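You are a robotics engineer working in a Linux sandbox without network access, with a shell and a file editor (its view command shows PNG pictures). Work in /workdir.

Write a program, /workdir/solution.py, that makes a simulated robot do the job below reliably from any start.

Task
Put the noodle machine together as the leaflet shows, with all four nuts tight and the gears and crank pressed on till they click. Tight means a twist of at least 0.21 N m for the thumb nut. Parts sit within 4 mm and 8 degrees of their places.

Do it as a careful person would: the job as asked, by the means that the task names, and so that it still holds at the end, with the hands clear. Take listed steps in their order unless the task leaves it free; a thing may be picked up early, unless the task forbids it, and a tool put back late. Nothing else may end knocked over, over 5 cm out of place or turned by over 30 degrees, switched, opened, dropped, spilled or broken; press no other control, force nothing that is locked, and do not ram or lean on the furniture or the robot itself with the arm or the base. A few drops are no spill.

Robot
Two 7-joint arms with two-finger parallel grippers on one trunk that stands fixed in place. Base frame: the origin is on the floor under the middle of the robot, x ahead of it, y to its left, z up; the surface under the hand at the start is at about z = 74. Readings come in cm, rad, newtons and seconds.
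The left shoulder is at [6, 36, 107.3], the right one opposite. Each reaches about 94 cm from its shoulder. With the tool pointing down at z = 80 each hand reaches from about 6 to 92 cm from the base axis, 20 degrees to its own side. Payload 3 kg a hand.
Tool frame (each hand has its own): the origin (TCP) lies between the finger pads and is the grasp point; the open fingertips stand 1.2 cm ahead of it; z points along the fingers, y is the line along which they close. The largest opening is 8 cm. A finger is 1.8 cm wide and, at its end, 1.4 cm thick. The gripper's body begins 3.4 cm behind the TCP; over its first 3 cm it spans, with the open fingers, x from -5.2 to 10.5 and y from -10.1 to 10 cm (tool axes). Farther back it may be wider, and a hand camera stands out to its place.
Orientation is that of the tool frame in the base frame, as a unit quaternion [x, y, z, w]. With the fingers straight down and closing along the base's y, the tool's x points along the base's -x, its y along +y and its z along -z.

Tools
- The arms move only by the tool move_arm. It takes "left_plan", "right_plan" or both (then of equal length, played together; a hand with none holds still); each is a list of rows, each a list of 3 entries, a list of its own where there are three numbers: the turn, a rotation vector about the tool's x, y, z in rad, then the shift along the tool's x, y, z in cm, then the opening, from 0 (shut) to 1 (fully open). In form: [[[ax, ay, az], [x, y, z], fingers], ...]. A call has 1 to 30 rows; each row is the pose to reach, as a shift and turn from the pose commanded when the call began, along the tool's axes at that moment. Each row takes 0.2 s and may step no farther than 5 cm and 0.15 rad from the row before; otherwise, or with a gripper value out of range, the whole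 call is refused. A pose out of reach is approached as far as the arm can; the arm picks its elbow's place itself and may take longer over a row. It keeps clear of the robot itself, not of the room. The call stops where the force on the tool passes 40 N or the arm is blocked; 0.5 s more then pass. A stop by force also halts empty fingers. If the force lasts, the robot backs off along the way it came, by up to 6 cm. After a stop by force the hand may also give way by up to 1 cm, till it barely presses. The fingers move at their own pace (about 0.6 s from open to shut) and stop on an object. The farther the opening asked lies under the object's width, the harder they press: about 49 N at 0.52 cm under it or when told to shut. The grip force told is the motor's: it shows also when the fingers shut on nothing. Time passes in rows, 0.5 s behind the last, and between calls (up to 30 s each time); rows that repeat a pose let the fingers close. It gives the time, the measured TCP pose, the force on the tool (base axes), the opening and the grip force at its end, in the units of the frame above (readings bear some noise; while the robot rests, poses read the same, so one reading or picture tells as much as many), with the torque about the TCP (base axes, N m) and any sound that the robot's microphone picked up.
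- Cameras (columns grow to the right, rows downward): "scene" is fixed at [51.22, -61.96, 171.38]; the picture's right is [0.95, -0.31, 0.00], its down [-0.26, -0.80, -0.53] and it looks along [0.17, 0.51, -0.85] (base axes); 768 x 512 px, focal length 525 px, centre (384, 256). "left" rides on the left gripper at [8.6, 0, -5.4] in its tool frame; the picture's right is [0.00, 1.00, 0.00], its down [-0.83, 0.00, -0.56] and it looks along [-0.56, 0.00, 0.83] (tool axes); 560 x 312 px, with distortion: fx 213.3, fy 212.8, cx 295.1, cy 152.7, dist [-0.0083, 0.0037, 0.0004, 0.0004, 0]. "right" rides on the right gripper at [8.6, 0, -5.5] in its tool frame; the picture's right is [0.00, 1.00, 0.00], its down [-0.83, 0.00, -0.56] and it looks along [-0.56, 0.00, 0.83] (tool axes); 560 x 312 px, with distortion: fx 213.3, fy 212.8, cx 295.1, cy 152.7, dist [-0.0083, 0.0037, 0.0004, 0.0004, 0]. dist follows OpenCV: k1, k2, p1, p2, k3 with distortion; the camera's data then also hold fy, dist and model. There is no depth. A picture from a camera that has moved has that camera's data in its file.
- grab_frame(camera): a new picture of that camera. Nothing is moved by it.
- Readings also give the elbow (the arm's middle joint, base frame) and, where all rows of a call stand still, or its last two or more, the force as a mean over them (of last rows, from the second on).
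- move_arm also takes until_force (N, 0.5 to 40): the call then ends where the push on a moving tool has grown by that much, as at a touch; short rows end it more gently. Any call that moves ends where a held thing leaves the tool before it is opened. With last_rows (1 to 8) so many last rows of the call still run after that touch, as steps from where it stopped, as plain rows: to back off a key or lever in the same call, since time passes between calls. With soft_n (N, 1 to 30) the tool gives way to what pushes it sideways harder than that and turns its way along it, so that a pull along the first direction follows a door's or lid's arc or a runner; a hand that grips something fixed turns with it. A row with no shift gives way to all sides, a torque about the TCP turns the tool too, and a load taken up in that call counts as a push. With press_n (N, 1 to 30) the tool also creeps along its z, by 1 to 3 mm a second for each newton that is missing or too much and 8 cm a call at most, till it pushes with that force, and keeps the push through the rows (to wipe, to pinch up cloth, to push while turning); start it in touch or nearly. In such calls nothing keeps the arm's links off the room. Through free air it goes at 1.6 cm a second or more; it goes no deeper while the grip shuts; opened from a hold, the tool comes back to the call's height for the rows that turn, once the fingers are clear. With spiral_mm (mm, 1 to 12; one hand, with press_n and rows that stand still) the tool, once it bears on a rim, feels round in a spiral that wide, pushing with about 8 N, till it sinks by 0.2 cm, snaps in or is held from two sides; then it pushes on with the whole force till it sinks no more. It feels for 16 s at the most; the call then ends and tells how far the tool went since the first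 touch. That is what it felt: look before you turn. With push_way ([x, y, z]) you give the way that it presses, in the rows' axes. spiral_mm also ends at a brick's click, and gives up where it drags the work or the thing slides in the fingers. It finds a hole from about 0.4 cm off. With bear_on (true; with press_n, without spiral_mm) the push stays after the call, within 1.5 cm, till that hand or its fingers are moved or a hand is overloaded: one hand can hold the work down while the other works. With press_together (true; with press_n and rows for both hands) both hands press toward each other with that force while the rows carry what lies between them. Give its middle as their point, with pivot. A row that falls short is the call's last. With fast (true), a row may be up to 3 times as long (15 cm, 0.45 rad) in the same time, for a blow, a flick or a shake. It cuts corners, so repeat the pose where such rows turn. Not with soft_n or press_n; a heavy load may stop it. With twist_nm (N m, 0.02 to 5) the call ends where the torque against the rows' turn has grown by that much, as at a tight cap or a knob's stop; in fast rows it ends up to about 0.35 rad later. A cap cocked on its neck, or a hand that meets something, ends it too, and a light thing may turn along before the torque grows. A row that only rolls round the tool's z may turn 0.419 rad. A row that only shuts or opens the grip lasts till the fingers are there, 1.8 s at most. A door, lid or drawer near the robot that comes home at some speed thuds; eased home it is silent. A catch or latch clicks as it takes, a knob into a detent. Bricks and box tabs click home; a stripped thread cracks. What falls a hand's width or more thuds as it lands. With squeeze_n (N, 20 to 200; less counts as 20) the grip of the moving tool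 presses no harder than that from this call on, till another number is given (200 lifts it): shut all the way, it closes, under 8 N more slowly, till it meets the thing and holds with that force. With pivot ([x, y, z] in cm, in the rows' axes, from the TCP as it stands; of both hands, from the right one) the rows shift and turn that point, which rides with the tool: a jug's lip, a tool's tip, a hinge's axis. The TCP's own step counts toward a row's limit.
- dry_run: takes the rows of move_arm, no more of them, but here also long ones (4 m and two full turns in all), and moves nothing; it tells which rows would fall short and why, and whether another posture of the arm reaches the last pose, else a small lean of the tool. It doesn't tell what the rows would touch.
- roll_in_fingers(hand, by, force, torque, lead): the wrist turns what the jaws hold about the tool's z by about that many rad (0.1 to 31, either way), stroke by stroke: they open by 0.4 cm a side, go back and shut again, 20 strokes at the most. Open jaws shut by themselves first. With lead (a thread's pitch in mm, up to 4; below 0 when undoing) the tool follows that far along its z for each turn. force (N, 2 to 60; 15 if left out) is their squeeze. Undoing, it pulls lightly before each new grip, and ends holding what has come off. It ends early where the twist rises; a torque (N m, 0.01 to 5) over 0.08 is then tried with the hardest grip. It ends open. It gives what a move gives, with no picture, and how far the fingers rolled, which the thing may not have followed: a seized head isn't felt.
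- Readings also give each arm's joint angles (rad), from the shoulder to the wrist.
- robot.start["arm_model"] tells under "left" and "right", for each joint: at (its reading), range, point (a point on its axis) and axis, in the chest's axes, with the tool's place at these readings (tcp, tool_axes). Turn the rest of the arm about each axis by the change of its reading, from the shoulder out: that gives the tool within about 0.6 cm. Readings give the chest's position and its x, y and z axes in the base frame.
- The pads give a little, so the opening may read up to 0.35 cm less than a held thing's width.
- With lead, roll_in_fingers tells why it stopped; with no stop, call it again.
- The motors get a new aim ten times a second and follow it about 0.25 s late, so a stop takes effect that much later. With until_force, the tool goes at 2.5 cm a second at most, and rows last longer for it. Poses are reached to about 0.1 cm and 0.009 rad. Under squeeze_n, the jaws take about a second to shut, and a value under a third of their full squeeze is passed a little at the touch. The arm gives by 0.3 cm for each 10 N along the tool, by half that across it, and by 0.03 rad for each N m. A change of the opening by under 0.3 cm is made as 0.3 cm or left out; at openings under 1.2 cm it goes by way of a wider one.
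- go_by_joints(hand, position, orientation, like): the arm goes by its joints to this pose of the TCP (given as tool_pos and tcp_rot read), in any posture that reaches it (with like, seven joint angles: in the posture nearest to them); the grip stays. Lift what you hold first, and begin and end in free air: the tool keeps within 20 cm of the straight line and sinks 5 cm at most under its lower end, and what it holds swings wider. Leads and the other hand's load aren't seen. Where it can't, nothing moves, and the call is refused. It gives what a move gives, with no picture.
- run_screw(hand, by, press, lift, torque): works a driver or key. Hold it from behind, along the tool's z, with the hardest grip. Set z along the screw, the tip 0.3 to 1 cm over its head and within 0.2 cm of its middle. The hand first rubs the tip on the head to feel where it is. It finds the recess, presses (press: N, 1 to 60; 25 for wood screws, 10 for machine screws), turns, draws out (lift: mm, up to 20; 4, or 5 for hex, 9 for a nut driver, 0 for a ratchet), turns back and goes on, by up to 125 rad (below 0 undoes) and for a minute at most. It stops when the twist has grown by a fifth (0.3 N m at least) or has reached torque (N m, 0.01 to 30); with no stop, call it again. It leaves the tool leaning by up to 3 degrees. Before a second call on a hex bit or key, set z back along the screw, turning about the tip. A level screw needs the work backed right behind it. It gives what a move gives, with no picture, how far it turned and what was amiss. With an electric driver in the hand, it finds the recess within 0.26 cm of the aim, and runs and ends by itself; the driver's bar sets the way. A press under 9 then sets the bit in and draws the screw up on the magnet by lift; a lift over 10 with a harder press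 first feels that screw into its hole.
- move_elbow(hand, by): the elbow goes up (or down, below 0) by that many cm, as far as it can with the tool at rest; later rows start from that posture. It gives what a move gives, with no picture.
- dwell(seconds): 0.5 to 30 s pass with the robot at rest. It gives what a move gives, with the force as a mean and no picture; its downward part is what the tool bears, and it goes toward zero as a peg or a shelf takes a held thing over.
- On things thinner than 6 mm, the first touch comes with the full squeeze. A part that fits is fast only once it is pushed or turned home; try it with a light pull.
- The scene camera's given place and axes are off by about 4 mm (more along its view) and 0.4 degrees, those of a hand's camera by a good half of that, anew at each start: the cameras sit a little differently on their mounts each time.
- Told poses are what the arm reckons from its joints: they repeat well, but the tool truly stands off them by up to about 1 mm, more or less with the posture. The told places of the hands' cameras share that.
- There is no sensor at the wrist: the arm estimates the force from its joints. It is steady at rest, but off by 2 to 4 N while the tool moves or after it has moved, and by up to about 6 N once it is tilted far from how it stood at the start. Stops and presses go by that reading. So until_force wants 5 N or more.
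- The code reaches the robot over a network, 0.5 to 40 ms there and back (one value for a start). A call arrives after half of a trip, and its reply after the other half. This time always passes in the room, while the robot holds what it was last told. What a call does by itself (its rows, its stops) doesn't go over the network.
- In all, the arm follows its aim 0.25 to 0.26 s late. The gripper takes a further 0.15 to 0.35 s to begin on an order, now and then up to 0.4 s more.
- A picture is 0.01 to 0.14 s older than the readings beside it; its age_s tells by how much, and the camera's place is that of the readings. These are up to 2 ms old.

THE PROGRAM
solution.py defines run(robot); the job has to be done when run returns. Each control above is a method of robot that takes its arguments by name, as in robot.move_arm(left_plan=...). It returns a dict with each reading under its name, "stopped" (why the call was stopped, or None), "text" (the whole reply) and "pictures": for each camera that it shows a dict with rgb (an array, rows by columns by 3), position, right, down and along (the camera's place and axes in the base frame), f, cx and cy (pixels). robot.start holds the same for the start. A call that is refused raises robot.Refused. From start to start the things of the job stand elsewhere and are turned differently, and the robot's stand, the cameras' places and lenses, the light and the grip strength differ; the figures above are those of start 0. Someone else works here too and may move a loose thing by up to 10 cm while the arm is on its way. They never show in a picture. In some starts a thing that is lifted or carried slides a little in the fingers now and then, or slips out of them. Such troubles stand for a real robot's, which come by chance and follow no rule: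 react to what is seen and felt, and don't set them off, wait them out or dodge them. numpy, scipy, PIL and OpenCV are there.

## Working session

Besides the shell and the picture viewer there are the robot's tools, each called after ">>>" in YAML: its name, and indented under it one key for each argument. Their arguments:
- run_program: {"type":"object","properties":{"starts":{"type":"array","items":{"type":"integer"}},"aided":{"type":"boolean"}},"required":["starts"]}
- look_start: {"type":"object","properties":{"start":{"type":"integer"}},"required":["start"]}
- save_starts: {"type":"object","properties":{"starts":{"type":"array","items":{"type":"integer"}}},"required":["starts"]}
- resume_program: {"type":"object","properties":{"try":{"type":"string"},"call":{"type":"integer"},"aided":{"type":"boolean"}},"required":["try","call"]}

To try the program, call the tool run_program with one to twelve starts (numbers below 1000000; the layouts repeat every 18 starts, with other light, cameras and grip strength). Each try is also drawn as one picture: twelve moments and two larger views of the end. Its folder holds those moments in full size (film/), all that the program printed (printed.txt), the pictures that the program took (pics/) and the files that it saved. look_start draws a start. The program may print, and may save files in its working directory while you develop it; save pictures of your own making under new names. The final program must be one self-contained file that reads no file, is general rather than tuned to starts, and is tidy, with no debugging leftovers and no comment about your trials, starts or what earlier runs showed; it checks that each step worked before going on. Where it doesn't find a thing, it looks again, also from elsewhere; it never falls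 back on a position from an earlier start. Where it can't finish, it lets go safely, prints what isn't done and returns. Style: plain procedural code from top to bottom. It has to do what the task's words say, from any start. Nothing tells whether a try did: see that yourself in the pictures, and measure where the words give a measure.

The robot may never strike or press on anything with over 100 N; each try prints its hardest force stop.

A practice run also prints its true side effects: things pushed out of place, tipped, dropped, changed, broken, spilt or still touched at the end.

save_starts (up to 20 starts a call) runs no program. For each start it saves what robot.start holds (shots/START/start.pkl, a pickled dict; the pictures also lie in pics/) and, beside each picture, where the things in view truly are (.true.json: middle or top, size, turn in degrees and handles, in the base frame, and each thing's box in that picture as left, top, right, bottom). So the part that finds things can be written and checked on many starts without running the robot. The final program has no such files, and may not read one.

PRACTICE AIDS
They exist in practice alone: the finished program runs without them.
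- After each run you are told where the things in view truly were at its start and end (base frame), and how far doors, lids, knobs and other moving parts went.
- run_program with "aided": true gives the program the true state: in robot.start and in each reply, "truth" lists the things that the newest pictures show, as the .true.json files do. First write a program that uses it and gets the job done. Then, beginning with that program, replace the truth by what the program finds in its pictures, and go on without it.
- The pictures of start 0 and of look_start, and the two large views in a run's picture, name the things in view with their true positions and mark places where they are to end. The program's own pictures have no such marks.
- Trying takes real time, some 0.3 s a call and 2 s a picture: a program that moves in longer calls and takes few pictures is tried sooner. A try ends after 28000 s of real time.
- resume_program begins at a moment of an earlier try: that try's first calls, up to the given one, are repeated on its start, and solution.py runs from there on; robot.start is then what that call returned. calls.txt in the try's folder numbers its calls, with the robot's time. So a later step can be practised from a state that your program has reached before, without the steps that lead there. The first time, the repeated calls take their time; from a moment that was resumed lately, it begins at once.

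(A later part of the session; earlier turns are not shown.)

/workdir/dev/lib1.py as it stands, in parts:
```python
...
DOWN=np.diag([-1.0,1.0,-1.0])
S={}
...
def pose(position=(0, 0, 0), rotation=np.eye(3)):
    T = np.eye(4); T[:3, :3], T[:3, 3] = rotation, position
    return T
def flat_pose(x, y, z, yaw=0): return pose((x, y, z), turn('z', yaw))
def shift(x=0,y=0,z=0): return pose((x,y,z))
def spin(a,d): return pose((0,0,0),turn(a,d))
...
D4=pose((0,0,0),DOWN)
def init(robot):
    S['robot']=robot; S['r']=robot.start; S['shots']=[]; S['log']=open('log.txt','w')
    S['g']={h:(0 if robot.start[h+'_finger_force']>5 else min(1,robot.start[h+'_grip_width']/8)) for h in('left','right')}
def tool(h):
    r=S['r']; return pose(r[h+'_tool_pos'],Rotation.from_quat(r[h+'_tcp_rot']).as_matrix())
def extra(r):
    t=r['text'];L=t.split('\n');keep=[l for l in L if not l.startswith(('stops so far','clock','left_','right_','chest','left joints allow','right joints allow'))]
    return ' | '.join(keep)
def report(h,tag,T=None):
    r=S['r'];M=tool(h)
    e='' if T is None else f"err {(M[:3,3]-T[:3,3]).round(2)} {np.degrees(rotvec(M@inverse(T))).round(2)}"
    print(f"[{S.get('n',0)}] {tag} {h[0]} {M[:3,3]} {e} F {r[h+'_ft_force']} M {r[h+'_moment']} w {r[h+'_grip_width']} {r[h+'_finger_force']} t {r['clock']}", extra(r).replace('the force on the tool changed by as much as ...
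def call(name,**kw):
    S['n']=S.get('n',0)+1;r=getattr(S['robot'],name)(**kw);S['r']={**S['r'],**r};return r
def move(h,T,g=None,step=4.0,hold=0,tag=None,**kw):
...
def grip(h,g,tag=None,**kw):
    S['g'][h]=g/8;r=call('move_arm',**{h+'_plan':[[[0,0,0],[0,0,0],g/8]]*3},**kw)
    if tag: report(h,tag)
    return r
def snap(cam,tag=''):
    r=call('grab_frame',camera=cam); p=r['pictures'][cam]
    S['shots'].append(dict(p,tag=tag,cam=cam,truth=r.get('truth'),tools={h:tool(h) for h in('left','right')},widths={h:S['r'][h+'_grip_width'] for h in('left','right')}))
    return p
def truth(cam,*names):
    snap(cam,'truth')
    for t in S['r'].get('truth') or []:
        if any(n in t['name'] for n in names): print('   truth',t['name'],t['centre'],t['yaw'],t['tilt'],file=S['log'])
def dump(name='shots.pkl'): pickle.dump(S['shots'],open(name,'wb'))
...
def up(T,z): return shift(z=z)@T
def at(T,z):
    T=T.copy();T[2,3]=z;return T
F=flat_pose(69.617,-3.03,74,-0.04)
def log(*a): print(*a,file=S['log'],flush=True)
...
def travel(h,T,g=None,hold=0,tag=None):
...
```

```bash
cd /workdir/dev; cat ../runs/018*/log.txt | cut -c1-300; python3 vw.py 018 "[4,6,9,10,13,14,15,16,19,20,21,22]" 1 3
```

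```text
[7] down r [ 82.04 -48.58  76.2 ] err [-0.04  0.05  0.05] [-0.11 -0.11  0.  ] F [1.3, 0.3, 0.7] M [-0.19, 0.12, 0.03] w 3.24 0.0 t 236.3 
[8] grip r [ 82.04 -48.57  76.22]  F [1.4, 0.3, 0.8] M [-0.12, 0.12, 0.04] w 2.03 49.4 t 237.9 
[12] turned r [ 75.74 -21.45  91.65] err [-0.06 -0.02  0.15] [ 0.34 -0.    0.15] F [0.7, -1.2, -1.0] M [-0.03, -0.13, -0.03] w 2.03 48.7 t 243.9 
[14] before r [ 75.87 -18.87  81.53] err [0.07 0.06 0.03] [-0.11  0.11  0.04] F [1.6, -0.9, -1.3] M [-0.02, -0.12, 0.05] w 2.03 49.0 t 246.1 
[-0.41, 1.283, 0.555, 1.244, 1.042, 1.323, 0.794] [37.3, -44.89, 109.49]
[16] in r [ 75.79 -13.6   81.49] err [-0.01 -0.17 -0.01] [-0.11  0.   -0.07] F [0.9, -3.5, -1.9] M [0.14, -0.03, -0.1] w 2.03 48.6 t 251.1 
  gap [-0.01 -0.17 -0.01]
[17] press15 r [ 75.88 -13.56  81.45] err [ 0.09  0.04 -0.04] [ 0.23 -0.12 -0.34] F [-3.9, -16.3, 2.5] M [-0.09, -0.04, -0.06] w 2.03 49.1 t 253.4 
  gap [ 0.08 -0.13 -0.05]
[18] press20 r [ 75.83 -13.47  81.47] err [-0.05  0.09  0.02] [-0.06  0.06 -0.06] F [-5.0, -19.5, 3.2] M [-0.16, -0.07, 0.01] w 2.03 49.2 t 255.7 heard: snap
  gap [ 0.03 -0.04 -0.03]
[20] open r [ 75.82 -13.47  81.46]  F [0.4, 0.6, -0.2] M [-0.01, -0.09, -0.15] w 2.43 0.1 t 258.1 
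[21]  r [ 75.73 -19.31  81.51] err [-0.07  1.12  0.01] [-0.   -0.11  0.15] F [0.0, -1.3, -0.3] M [0.02, 0.03, -0.19] w 2.43 0.1 t 259.9 
   truth large black gear [76.3, -37.1, 75.1] -102.0 0
   truth large red gear [75.9, -12.4, 81.5] -180.0 90
[29] down r [ 74.28 -24.82  76.14] err [ 0.02 -0.07  0.15] [-0.1   0.02 -0.24] F [0.5, 0.4, 4.5] M [-0.2, 0.19, -0.06] w 3.22 0.6 t 269.5 
[30] grip r [ 74.28 -24.82  76.19]  F [2.1, 0.0, 3.8] M [-0.15, 0.26, -0.07] w 2.02 49.0 t 271.0 
[34] turned r [ 66.71 -21.22  91.46] err [ 0.06  0.05 -0.04] [-0.31  0.07 -0.13] F [0.7, -0.9, 1.4] M [-0.27, -0.14, -0.11] w 2.02 48.9 t 276.9 
[35]  r [ 66.66 -21.13  83.22] err [0.01 0.14 1.72] [ 0.1   0.02 -0.19] F [1.2, 1.5, 2.3] M [-0.25, -0.08, 0.06] w 2.02 48.9 t 278.2 the right wrist leant on something, up to 11 N | stopped in row 3 (right hand): the force on the tool passed its limit at 40 N (the readings are from after the stop); 
[36] before r [ 67.13 -17.6   82.24] err [ 0.48 -1.08  0.74] [-0.47 -0.72 -0.94] F [1.1, -1.0, -1.7] M [0.05, -0.11, -0.01] w 2.02 48.7 t 279.4 the right wrist leant on something, up to 39 N | hardest press of base, trunk or arm so far: 35 N | stopped in row 4 (right hand): the arm was blocked; the 
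[-0.534, 1.161, 0.581, 1.632, 1.183, 1.367, 0.538] [35.61, -48.19, 113.61]
[38] in r [ 67.27 -16.61  82.08] err [ 0.62 -3.34  0.58] [-0.88 -0.67 -0.88] F [0.4, -1.0, -1.0] M [-0.02, -0.15, -0.17] w 2.02 49.3 t 281.1 the right wrist leant on something, up to 25 N | hardest press of base, trunk or arm so far: 35 N | stopped in row 6 (right hand): the arm was blocked (hand on
  gap [ 0.62 -3.34  0.58]
[39] press15 r [ 67.29 -15.65  82.08] err [0.02 0.96 0.  ] [ 0.05 -0.05 -0.06] F [0.5, -2.5, -1.3] M [0.05, -0.07, -0.12] w 2.02 49.1 t 282.3 the right wrist leant on something, up to 16 N | hardest press of base, trunk or arm so far: 35 N | stopped in row 4 (right hand): the arm was blocked (hand o
  gap [ 0.64 -2.38  0.58]
[40] press20 r [ 67.39 -15.64  82.06] err [ 0.1   0.01 -0.02] [-0.05  0.05  0.06] F [-1.7, -19.7, 4.1] M [-0.08, -0.09, 0.1] w 2.02 49.0 t 284.6 the right wrist leant on something, up to 8 N | hardest press of base, trunk or arm so far: 35 N
  gap [ 0.74 -2.37  0.56]
[41] press25 r [ 67.41 -15.64  82.05] err [ 0.02  0.   -0.01] [-0.06  0.06 -0.05] F [-3.5, -24.8, 5.7] M [-0.07, -0.07, 0.16] w 2.02 49.0 t 286.9 the right wrist leant on something, up to 7 N | hardest press of base, trunk or arm so far: 35 N
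  gap [ 0.76 -2.37  0.55]
[42] press30 r [ 67.42 -15.64  82.05] err [0.01 0.   0.  ] [0. 0. 0.] F [-3.9, -30.0, 5.4] M [-0.06, -0.08, 0.2] w 2.02 49.1 t 289.3 the right wrist leant on something, up to 9 N | hardest press of base, trunk or arm so far: 35 N
  gap [ 0.77 -2.37  0.55]
[44] open r [ 67.4  -15.63  82.09]  F [0.6, -2.0, 1.3] M [-0.25, -0.02, 0.0] w 2.41 0.0 t 291.7 the right wrist leant on something, up to 11 N | hardest press of base, trunk or arm so far: 35 N
[45]  r [ 66.92 -15.84  82.18] err [0.27 4.43 0.68] [-0.6  -0.43 -0.34] F [1.0, -1.5, 0.4] M [-0.11, 0.01, 0.05] w 2.41 0.0 t 292.8 the right wrist leant on something, up to 22 N | hardest press of base, trunk or arm so far: 35 N | stopped in row 3 (right hand): the arm was blocked; the commanded po
[47]  r [ 66.91 -15.81  94.17] err [-0.01  0.03 -0.01] [-0.23  0.11  0.12] F [-1.2, 1.0, 0.1] M [0.0, -0.06, -0.28] w 2.41 0.0 t 293.9 the right wrist leant on something, up to 4 N | hardest press of base, trunk or arm so far: 35 N
   truth large black gear [76.3, -37.1, 75.1] -102.0 0
   truth large red gear [75.9, -12.4, 81.5] -180.0 90
[49] travel r [ 58.57 -38.65  89.86] err [ 0.1  -0.03 -0.14] [ 0.57 -0.05  0.03] F [0.2, 1.2, -2.0] M [-0.09, 0.11, -0.09] w 3.2 0.1 t 297.3 hardest press of base, trunk or arm so far: 35 N
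[50]  r [ 58.45 -38.63  81.95] err [-0.02 -0.01  0.  ] [-0.08 -0.09 -0.04] F [1.0, 0.7, -0.5] M [-0.11, 0.17, -0.04] w 3.2 0.0 t 298.8 hardest press of base, trunk or arm so far: 35 N
[52]  r [ 58.46 -38.59  76.97] err [-0.01  0.03  0.02] [-0.08 -0.09  0.12] F [-0.1, 1.8, -0.7] M [-0.26, -0.02, -0.09] w 3.2 0.0 t 299.7 hardest press of base, trunk or arm so far: 35 N
[53] down r [ 58.44 -38.69  75.95] err [-0.03 -0.07  0.  ] [-0.08 -0.09 -0.04] F [0.9, -1.4, -0.5] M [0.05, 0.09, -0.1] w 3.2 0.1 t 301.2 hardest press of base, trunk or arm so far: 35 N
[54] grip r [ 58.43 -38.69  75.95]  F [0.5, -1.4, -0.5] M [0.03, 0.1, -0.12] w 2.12 48.8 t 302.8 hardest press of base, trunk or arm so far: 35 N
[56]  r [ 58.56 -38.7   79.98] err [ 0.09 -0.08  0.03] [0.14 0.33 0.03] F [0.0, 2.0, -2.0] M [-0.23, 0.06, -0.09] w 2.12 49.0 t 304.7 hardest press of base, trunk or arm so far: 35 N
[57]  r [ 58.42 -38.56  87.97] err [-0.05  0.06 -0.03] [-0.01  0.16 -0.13] F [0.4, 0.5, -2.5] M [-0.09, 0.08, 0.01] w 2.12 49.2 t 305.8 hardest press of base, trunk or arm so far: 35 N
[58] travel r [ 75.78 -23.59  91.56] err [-0.02  0.09  0.06] [0.   0.   0.27] F [0.1, -0.3, 0.0] M [-0.07, -0.06, -0.08] w 2.12 49.5 t 308.9 hardest press of base, trunk or arm so far: 35 N
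[59]  r [ 75.84 -23.75  81.49] err [ 0.04 -0.07 -0.01] [-0.   -0.11 -0.3 ] F [-0.1, -0.6, -0.2] M [-0.06, 0.01, -0.24] w 2.12 49.4 t 310.1 hardest press of base, trunk or arm so far: 35 N
[60] before r [ 75.81 -18.69  81.51] err [0.01 0.04 0.01] [-0.   -0.11 -0.07] F [0.5, -2.0, -0.6] M [-0.06, -0.05, -0.08] w 2.12 49.3 t 311.4 hardest press of base, trunk or arm so far: 35 N
[-0.463, 1.314, 0.642, 1.255, 0.96, 1.276, 0.81] [37.1, -45.99, 108.9]
[62] in r [ 75.78 -15.91  81.44] err [-0.02 -0.23 -0.06] [-0.06 -0.06  0.1 ] F [0.1, -2.1, -1.0] M [0.07, -0.11, -0.05] w 2.12 48.9 t 314.4 hardest press of base, trunk or arm so far: 35 N | stopped in row 12 (right hand): TOUCH
  gap [-0.02 -0.23 -0.06]
[63] press15 r [ 75.89 -15.88  81.44] err [0.11 0.03 0.  ] [-0.06 -0.17 -0.17] F [-2.2, -14.3, 1.6] M [0.04, -0.07, 0.11] w 2.12 49.1 t 316.7 hardest press of base, trunk or arm so far: 35 N
  gap [ 0.09 -0.2  -0.06]
[64] press20 r [ 75.89 -15.88  81.44] err [0. 0. 0.] [-0.11  0.   -0.11] F [-4.8, -19.6, 2.6] M [0.06, -0.07, 0.11] w 2.12 49.2 t 319.1 hardest press of base, trunk or arm so far: 35 N
  gap [ 0.09 -0.2  -0.06]
[65] press25 r [ 75.89 -15.87  81.44] err [0.   0.01 0.  ] [ 0.06  0.06 -0.06] F [-7.9, -24.8, 3.8] M [0.07, -0.07, 0.08] w 2.12 48.9 t 321.4 hardest press of base, trunk or arm so far: 35 N
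  gap [ 0.09 -0.19 -0.06]
[66] press30 r [ 75.85 -15.7   81.46] err [-0.04  0.17  0.02] [-0.06  0.06 -0.06] F [-11.7, -29.3, 5.8] M [-0.02, -0.06, 0.08] w 2.12 48.8 t 323.7 heard: snap | hardest press of base, trunk or arm so far: 35 N
  gap [ 0.05 -0.02 -0.04]
[68] open r [ 75.84 -15.76  81.45]  F [0.1, -1.0, -0.5] M [0.06, -0.04, -0.05] w 2.43 0.0 t 325.7 hardest press of base, trunk or arm so far: 35 N
[69]  r [ 75.74 -20.83  81.51] err [-0.06  1.85  0.01] [ 0.4   0.17 -0.02] F [1.6, -0.8, 0.9] M [-0.1, -0.01, 0.11] w 2.43 0.1 t 327.4 hardest press of base, trunk or arm so far: 35 N
[71]  r [ 75.74 -20.82  93.46] err [ 0.    0.01 -0.05] [-0.17  0.06 -0.17] F [1.4, -0.1, 0.0] M [0.01, 0.01, -0.01] w 2.43 0.0 t 328.6 hardest press of base, trunk or arm so far: 35 N
[73] travel r [ 90.21 -34.23  88.02] err [0.08 0.08 0.02] [0.03 0.03 0.58] F [-0.6, 0.1, -1.5] M [-0.08, 0.02, -0.08] w 2.43 0.1 t 333.1 hardest press of base, trunk or arm so far: 35 N
[74]  r [ 90.17 -34.32  82.02] err [ 0.04 -0.01  0.02] [-0.05 -0.07 -0.39] F [-0.1, -0.2, -1.2] M [-0.06, 0.05, -0.08] w 2.43 0.1 t 334.4 hardest press of base, trunk or arm so far: 35 N
[76] down r [ 90.11 -34.37  75.99] err [-0.02 -0.06 -0.01] [-0.15  0.01  0.2 ] F [-0.3, 0.8, -0.6] M [-0.13, 0.02, -0.01] w 2.43 0.1 t 336.8 hardest press of base, trunk or arm so far: 35 N
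[77] grip r [ 90.09 -34.35  76.06]  F [-1.1, 2.3, -1.1] M [-0.13, 0.15, 0.02] w 0.38 48.6 t 338.3 hardest press of base, trunk or arm so far: 35 N
[79]  r [ 90.09 -34.26  79.91] err [-0.04  0.05 -0.09] [-0.42 -0.03 -0.32] F [0.5, -1.5, -2.9] M [0.0, 0.12, -0.13] w 0.38 48.0 t 339.3 hardest press of base, trunk or arm so far: 35 N
[80] travel r [ 90.09 -34.44  95.08] err [-0.04 -0.13  0.08] [ 0.41 -0.36  0.16] F [-0.4, -0.3, -1.4] M [-0.09, -0.04, -0.09] w 0.38 48.8 t 341.0 hardest press of base, trunk or arm so far: 35 N
[81] travel r [80.04 -8.88 94.9 ] err [ 0.03  0.01 -0.1 ] [-0.34  0.26 -0.01] F [-0.5, -1.3, -0.9] M [-0.15, 0.12, -0.15] w 0.38 48.8 t 343.6 hardest press of base, trunk or arm so far: 35 N
[82] above r [80.05 -8.83 88.17] err [ 0.04  0.06 -0.07] [0.11 0.13 0.06] F [-0.8, 1.2, -3.5] M [-0.22, -0.02, -0.11] w 0.38 49.1 t 345.7 hardest press of base, trunk or arm so far: 35 N
[84] in r [80.04 -8.81 88.11] err [0.03 0.08 2.57] [0.11 0.02 0.06] F [-0.7, 2.0, -1.0] M [-0.28, 0.0, -0.05] w 0.38 49.3 t 346.8 hardest press of base, trunk or arm so far: 35 N | stopped in row 3 (right hand): TOUCH
  seat 2.37
[86] open r [80.03 -8.8  88.13]  F [-1.4, 2.0, -0.5] M [-0.21, -0.07, -0.08] w 1.37 0.0 t 348.4 hardest press of base, trunk or arm so far: 35 N
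[87]  r [79.99 -8.91 94.94] err [-0.04 -0.11 -0.06] [ 0.11 -0.11  0.02] F [-1.3, 0.6, -2.0] M [-0.16, -0.19, -0.09] w 1.37 0.0 t 349.3 hardest press of base, trunk or arm so far: 35 N
   truth feed chute [82.2, -3.0, 85.2] -90.0 0
```

View /workdir/pics/a.png

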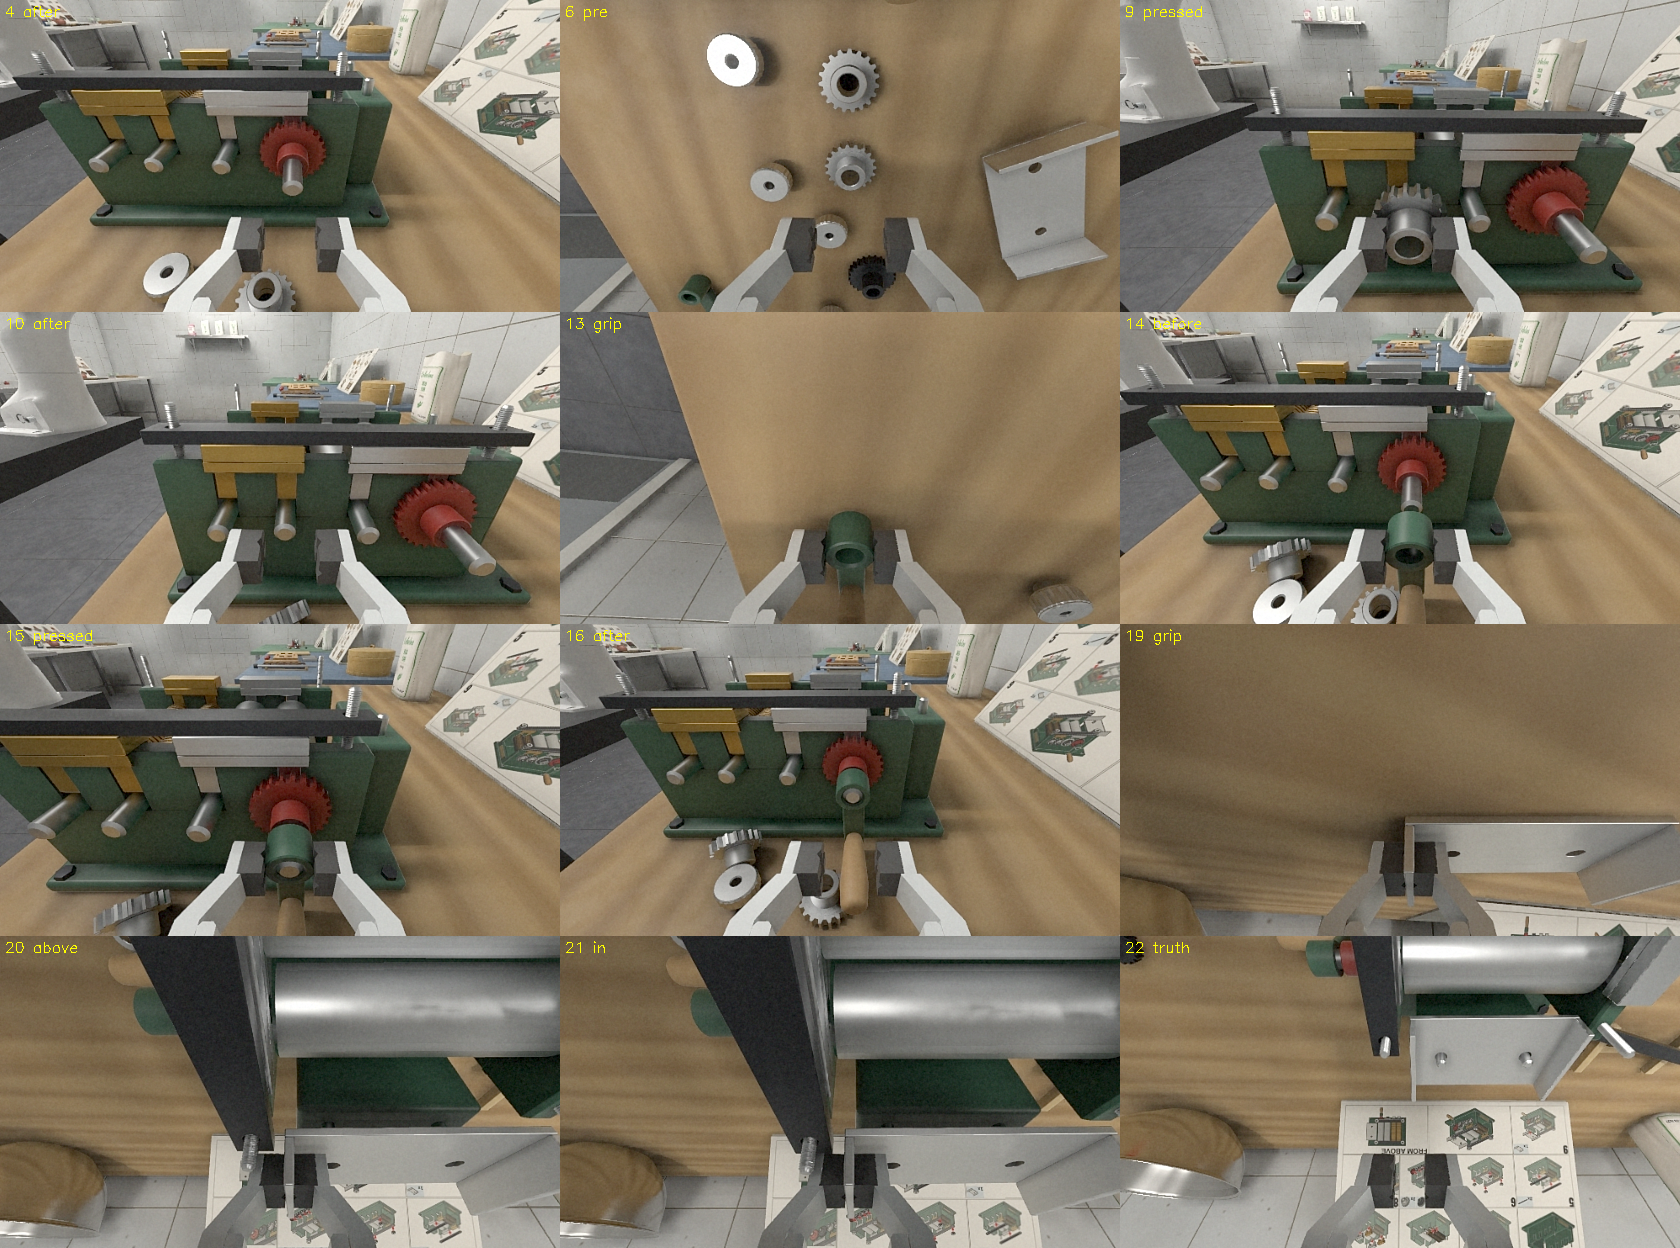

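```bash
cd /workdir/dev
sed -i "s/startswith(('stops so far',/startswith(('stops so far','hardest press',/" lib1.py
cat > m5.py <<'E'
def stroke(h,axis_pose,a,dz,g,**kw):
    n=int(np.ceil(abs(a)/.41));S['g'][h]=g/8
    return call('move_arm',**{h+'_plan':[[[0,0,a*k/n],[0,0,dz*k/n],g/8] for k in range(1,n+1)]},**kw)
def nut(x,y,sx,sy,torques):
    h='right'
    P=flat_pose(x,y,74,0);G=shift(0,0,1.7)@D4;T=P@G
    travel(h,at(T,93),g=3.7);move(h,up(T,3))
    move(h,T,step=1,hold=2);grip(h,0,tag='grip',squeeze_n=25)
    move(h,up(T,4),step=2);move(h,at(T,94))
    Q=F@shift(sx,sy,12.65)@spin('z',185)@G
    travel(h,at(Q,94));move(h,up(Q,2.0),tag='above',hold=2);log(S['r']['right_joint angles'])
    move(h,up(Q,0),step=.2,until_force=5,hold=3,tag='in');seat=lambda:log('  seat',(tool(h)[2,3]-Q[2,3]).round(2));seat();snap(h,'in')
    for k in range(7):
        stroke(h,Q,4.7,.075,0,twist_nm=.3);report(h,'fwd');seat();stop=S['r']['stopped']
        grip(h,3.6)
        if stop: break
        stroke(h,Q,-4.7,0,3.6);grip(h,0,tag='regrip');snap(h,'s')
    for torque in torques:
        r=call('roll_in_fingers',hand=h,by=12,lead=1.0,torque=torque);S['g'][h]=r[h+'_grip_width']/8;report(h,f'roll {torque}');seat();snap(h,'roll')
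    grip(h,4.2,tag='open')
    move(h,at(tool(h),93));truth(h,'nut')
def run(robot):
    init(robot)
    travel('left',pose([50,42,108],DOWN));travel('right',pose([65,-25,98],DOWN))
    nut(72.5,-30.61,-9.31,-7.49,(.3,.3))
    nut(72.04,-43.05,9.31,-7.49,(.3,.45,.6,.9,1.3))
    dump()
E
cat lib1.py m5.py > ../solution.py
```

```text
(no output)
```

>>> resume_program:
  try: "015_start0"
  call: 183
  aided: true

```text
start 0: the program ran to its end; ended at 773 s after 114 calls; force stops 0; side effects: none; picture: runs/019_start0/film.png
truly, at the start (base frame, cm): grooved roller middle [58.1, 27.9, 76.6], turned 4.0 degrees; grooved roller middle [64.9, 28.4, 76.6], turned 4.0 degrees; smooth roller middle [71.7, 28.8, 77.0], turned 4.0 degrees; long drive roller middle [78.5, 28.2, 77.0], turned 4.0 degrees; short keeper middle [60.7, -18.1, 75.9], turned -78.0 degrees; short keeper middle [59.4, -30.1, 75.9], turned -90.0 degrees; long keeper middle [57.0, -26.0, 75.9], turned -85.0 degrees; long keeper middle [57.2, -34.3, 75.9], turned -94.0 degrees; top strap middle [87.5, 22.1, 75.6], turned -92.0 degrees; top strap middle [92.1, 21.9, 75.6], turned -92.0 degrees; feed chute middle [89.8, -28.1, 75.2], turned -67.0 degrees; thumb nut middle [67.6, -17.4, 74.8], turned -80.0 degrees; thumb nut middle [72.5, -30.6, 74.8], turned -93.0 degrees; thumb nut middle [68.3, -25.8, 74.8], turned -107.0 degrees; thumb nut middle [72.0, -43.1, 74.8], turned -83.0 degrees; small gear middle [74.2, -24.8, 75.1], turned -98.0 degrees
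truly, at the end (base frame, cm): grooved roller middle [63.0, -3.9, 81.5], turned 0.0 degrees; grooved roller middle [66.6, -3.9, 81.5], turned 0.0 degrees; smooth roller middle [71.2, -4.1, 81.5], turned 0.0 degrees; long drive roller middle [75.8, -5.0, 81.5], turned 0.0 degrees; short keeper middle [64.8, -10.5, 84.0], turned -90.0 degrees; short keeper middle [64.8, 4.4, 84.0], turned -90.0 degrees; long keeper middle [73.5, 4.5, 84.0], turned -90.0 degrees; long keeper middle [73.5, -10.6, 84.0], turned -90.0 degrees; top strap middle [69.5, -10.6, 86.9], turned 0.0 degrees; top strap middle [88.1, 21.2, 75.6], turned -106.0 degrees; feed chute middle [89.8, -28.1, 75.2], turned -67.0 degrees; thumb nut middle [67.6, -17.4, 74.8], turned -80.0 degrees; thumb nut middle [60.3, -10.5, 87.5], turned -73.0 degrees; thumb nut middle [68.3, -25.8, 74.8], turned -107.0 degrees; thumb nut middle [78.7, -10.5, 88.9], turned -179.0 degrees; small gear middle [74.2, -24.8, 75.1], turned -98.0 degrees
```

```bash
cd /workdir/dev; cat ../runs/019*/log.txt | cut -c1-300 | tr -s ' ' | sed 's/^ seat/ @/' | tr '\n' '~' | sed 's/~ @/ @/g' | tr '~' '\n'
```

```text
[6] grip r [ 72.55 -30.6 75.69] F [2.9, 0.9, 0.0] M [-0.15, 0.3, -0.08] w 2.75 22.7 t 236.7 
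[11] above r [ 60.28 -10.52 90.32] err [-0.02 -0.01 -0.03] [ 0.12 -0.11 -0.03] F [-0.2, 0.7, -2.0] M [-0.11, -0.11, -0.14] w 2.74 22.5 t 246.5 
[-0.274, 0.496, 0.749, 2.014, -0.466, 0.805, -2.482]
[12] in r [ 60.34 -10.53 89.59] err [ 0.04 -0.02 1.24] [ 0.12 -0.11 -0.03] F [-0.1, 0.2, 0.8] M [-0.07, 0.01, -0.07] w 2.74 22.3 t 248.2 stopped in row 6 (right hand): TOUCH @ 1.24
[14] fwd r [ 60.36 -10.54 89.58] F [1.1, 1.1, -2.6] M [-0.08, 0.1, -0.07] w 2.74 22.3 t 251.2  @ 1.23
[17] regrip r [ 60.4 -10.5 89.55] F [-0.7, -1.5, -0.2] M [0.08, -0.1, -0.15] w 2.74 22.5 t 257.5 
[19] fwd r [ 60.29 -10.4 89.49] F [-1.2, 5.3, 0.0] M [-0.2, 0.14, -0.15] w 2.74 23.1 t 262.1  @ 1.14
[22] regrip r [ 60.29 -10.51 89.51] F [-0.5, 0.6, -1.2] M [-0.1, 0.11, -0.09] w 2.74 23.1 t 268.3 
[24] fwd r [ 60.3 -10.49 89.4 ] F [-2.8, -0.2, -1.0] M [-0.05, 0.18, 0.01] w 2.74 22.5 t 271.2  @ 1.05
[27] regrip r [ 60.35 -10.51 89.38] F [-0.3, 0.8, -1.0] M [-0.18, -0.03, -0.09] w 2.74 21.3 t 277.4 
[29] fwd r [ 60.3 -10.45 89.31] F [-3.7, 0.7, -1.2] M [-0.15, -0.14, -0.13] w 2.74 21.9 t 280.7  @ 0.96
[32] regrip r [ 60.35 -10.49 89.3 ] F [-0.3, 1.1, -0.3] M [-0.12, 0.02, -0.13] w 2.74 23.0 t 286.7 
[34] fwd r [ 60.26 -10.47 89.24] F [-4.1, 0.3, -0.3] M [-0.1, -0.11, -0.11] w 2.74 22.9 t 291.7  @ 0.89
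[37] regrip r [ 60.33 -10.49 89.2 ] F [-0.9, 0.5, -1.7] M [-0.12, -0.06, -0.18] w 2.74 22.3 t 297.6 
[39] fwd r [ 60.29 -10.5 89.13] F [-4.1, 0.7, -1.3] M [-0.09, -0.01, -0.07] w 2.74 23.0 t 302.6  @ 0.78
[42] regrip r [ 60.31 -10.5 89.13] F [0.2, 0.0, -0.8] M [-0.09, 0.04, 0.03] w 2.74 22.5 t 308.8 
[44] fwd r [ 60.28 -10.48 89.05] F [-5.1, 1.7, 0.1] M [0.01, -0.19, -0.11] w 2.74 22.7 t 311.7  @ 0.7
[47] regrip r [ 60.32 -10.51 89.06] F [0.1, 0.8, -0.6] M [-0.12, 0.11, -0.08] w 2.74 22.4 t 318.3 
[49] roll 0.3 r [ 60.3 -10.47 88.86] F [0.3, 2.2, -0.6] M [-0.3, -0.02, -0.14] w 4.3 0.0 t 379.4 fingers rolled: 11.641 | strokes: 7 | stopped: the twist at the wrist rose to the torque asked for @ 0.51
[51] roll 0.3 r [ 60.28 -10.48 88.82] F [0.9, 0.6, -1.2] M [-0.11, 0.18, -0.02] w 4.27 0.0 t 439.5 fingers rolled: 10.716 | strokes: 6 | stopped: the twist at the wrist rose to the torque asked for @ 0.47
[53] open r [ 60.28 -10.48 88.82] F [1.0, 0.6, -1.2] M [-0.12, 0.19, -0.02] w 4.27 0.1 t 440.7 
 truth thumb nut [60.3, -10.5, 87.5] -74.0 0
 truth thumb nut [68.3, -25.8, 74.8] -107.0 0
 truth thumb nut [72.0, -43.1, 74.8] -83.0 0
[59] grip r [ 72.07 -43.01 75.58] F [0.5, 1.5, 0.1] M [-0.22, 0.08, 0.0] w 2.74 21.9 t 448.9 
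[64] above r [ 78.91 -10.43 90.34] err [-0.01 0.1 -0.01] [0.23 0.01 0.08] F [-0.4, 1.5, -1.4] M [-0.27, -0.05, 0.01] w 2.7 24.3 t 458.8 
[0.143, 0.948, 0.321, 1.08, -0.279, 1.152, -2.779]
[65] in r [ 78.92 -10.47 89.62] err [-0. 0.06 1.27] [0.23 0.01 0.08] F [0.9, -1.0, 0.3] M [-0.06, 0.12, 0.01] w 2.68 23.2 t 460.6 stopped in row 7 (right hand): TOUCH @ 1.27
[67] fwd r [ 78.88 -10.48 89.64] F [-0.2, 0.7, 1.9] M [0.08, -0.01, -0.04] w 2.68 23.3 t 463.6  @ 1.29
[70] regrip r [ 78.93 -10.49 89.51] F [-0.3, 1.3, -0.2] M [-0.25, -0.08, 0.0] w 2.68 23.9 t 469.8 
[72] fwd r [ 78.94 -10.47 89.55] F [1.1, 0.8, 2.2] M [-0.09, 0.03, -0.06] w 2.68 23.0 t 472.7  @ 1.2
[75] regrip r [ 78.88 -10.43 89.42] F [0.7, -0.9, -0.5] M [-0.04, 0.08, -0.04] w 2.68 23.9 t 478.9 
[77] fwd r [ 78.89 -10.5 89.49] F [-0.2, 0.9, 1.1] M [-0.11, -0.09, -0.04] w 2.68 23.7 t 481.9  @ 1.14
[80] regrip r [ 78.91 -10.44 89.36] F [-1.2, 1.2, -1.5] M [-0.24, 0.0, -0.09] w 2.68 23.7 t 488.4 
[82] fwd r [ 78.93 -10.42 89.41] F [2.8, -1.2, 2.9] M [0.09, 0.28, -0.02] w 2.68 24.4 t 492.2  @ 1.06
[85] regrip r [ 78.91 -10.45 89.32] F [-0.3, -0.4, -0.5] M [-0.03, 0.02, -0.02] w 2.68 23.8 t 498.2 
[87] fwd r [ 78.93 -10.51 89.34] F [3.1, -0.6, 2.6] M [-0.06, 0.18, 0.0] w 2.68 23.5 t 501.2  @ 0.99
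[90] regrip r [ 78.89 -10.5 89.26] F [-1.3, 1.0, -0.4] M [-0.16, -0.07, -0.03] w 2.66 23.8 t 507.8 
[92] fwd r [ 78.91 -10.48 89.3 ] F [0.0, 1.4, 2.9] M [-0.17, -0.01, -0.04] w 2.66 23.9 t 510.8  @ 0.95
[95] regrip r [ 78.92 -10.45 89.15] F [-0.7, 0.9, 0.0] M [-0.24, -0.03, -0.08] w 2.7 24.4 t 517.4 
[97] fwd r [ 78.92 -10.44 89.2 ] F [-0.8, 2.4, 1.9] M [-0.2, 0.09, -0.06] w 2.7 24.5 t 521.1  @ 0.85
[100] regrip r [ 78.85 -10.5 89.01] F [-0.6, -1.1, 0.1] M [-0.07, 0.05, -0.04] w 2.7 24.3 t 527.3 
[102] roll 0.3 r [ 79.01 -10.45 89.38] F [0.6, 1.9, -1.7] M [-0.27, 0.15, 0.06] w 4.18 0.0 t 571.6 fingers rolled: 12.008 | strokes: 5 @ 1.03
[104] roll 0.45 r [ 79.02 -10.41 89.36] F [0.4, 0.3, -2.2] M [-0.02, 0.08, -0.03] w 4.18 0.0 t 624.8 fingers rolled: 12.008 | strokes: 6 @ 1.01
[106] roll 0.6 r [ 79.05 -10.43 89.33] F [-0.3, -0.7, -2.1] M [-0.02, 0.03, -0.06] w 4.18 0.0 t 668.1 fingers rolled: 12.008 | strokes: 5 @ 0.98
[108] roll 0.9 r [ 79.06 -10.55 89.33] F [0.8, 1.1, -2.1] M [-0.22, 0.12, -0.05] w 4.19 0.1 t 719.8 fingers rolled: 12.008 | strokes: 5 @ 0.98
[110] roll 1.3 r [ 79.09 -10.48 89.38] F [-1.0, -0.2, 0.0] M [-0.04, -0.05, -0.02] w 4.18 0.1 t 771.5 fingers rolled: 12.008 | strokes: 5 @ 1.03
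[112] open r [ 79.09 -10.48 89.39] F [-1.0, -0.2, 0.1] M [-0.04, -0.04, -0.02] w 4.18 0.0 t 772.6 
 truth thumb nut [67.6, -17.4, 74.8] -80.0 0
 truth thumb nut [60.3, -10.5, 87.5] -73.0 0
 truth thumb nut [68.3, -25.8, 74.8] -107.0 0
 truth thumb nut [78.7, -10.5, 88.9] -179.0 5
```

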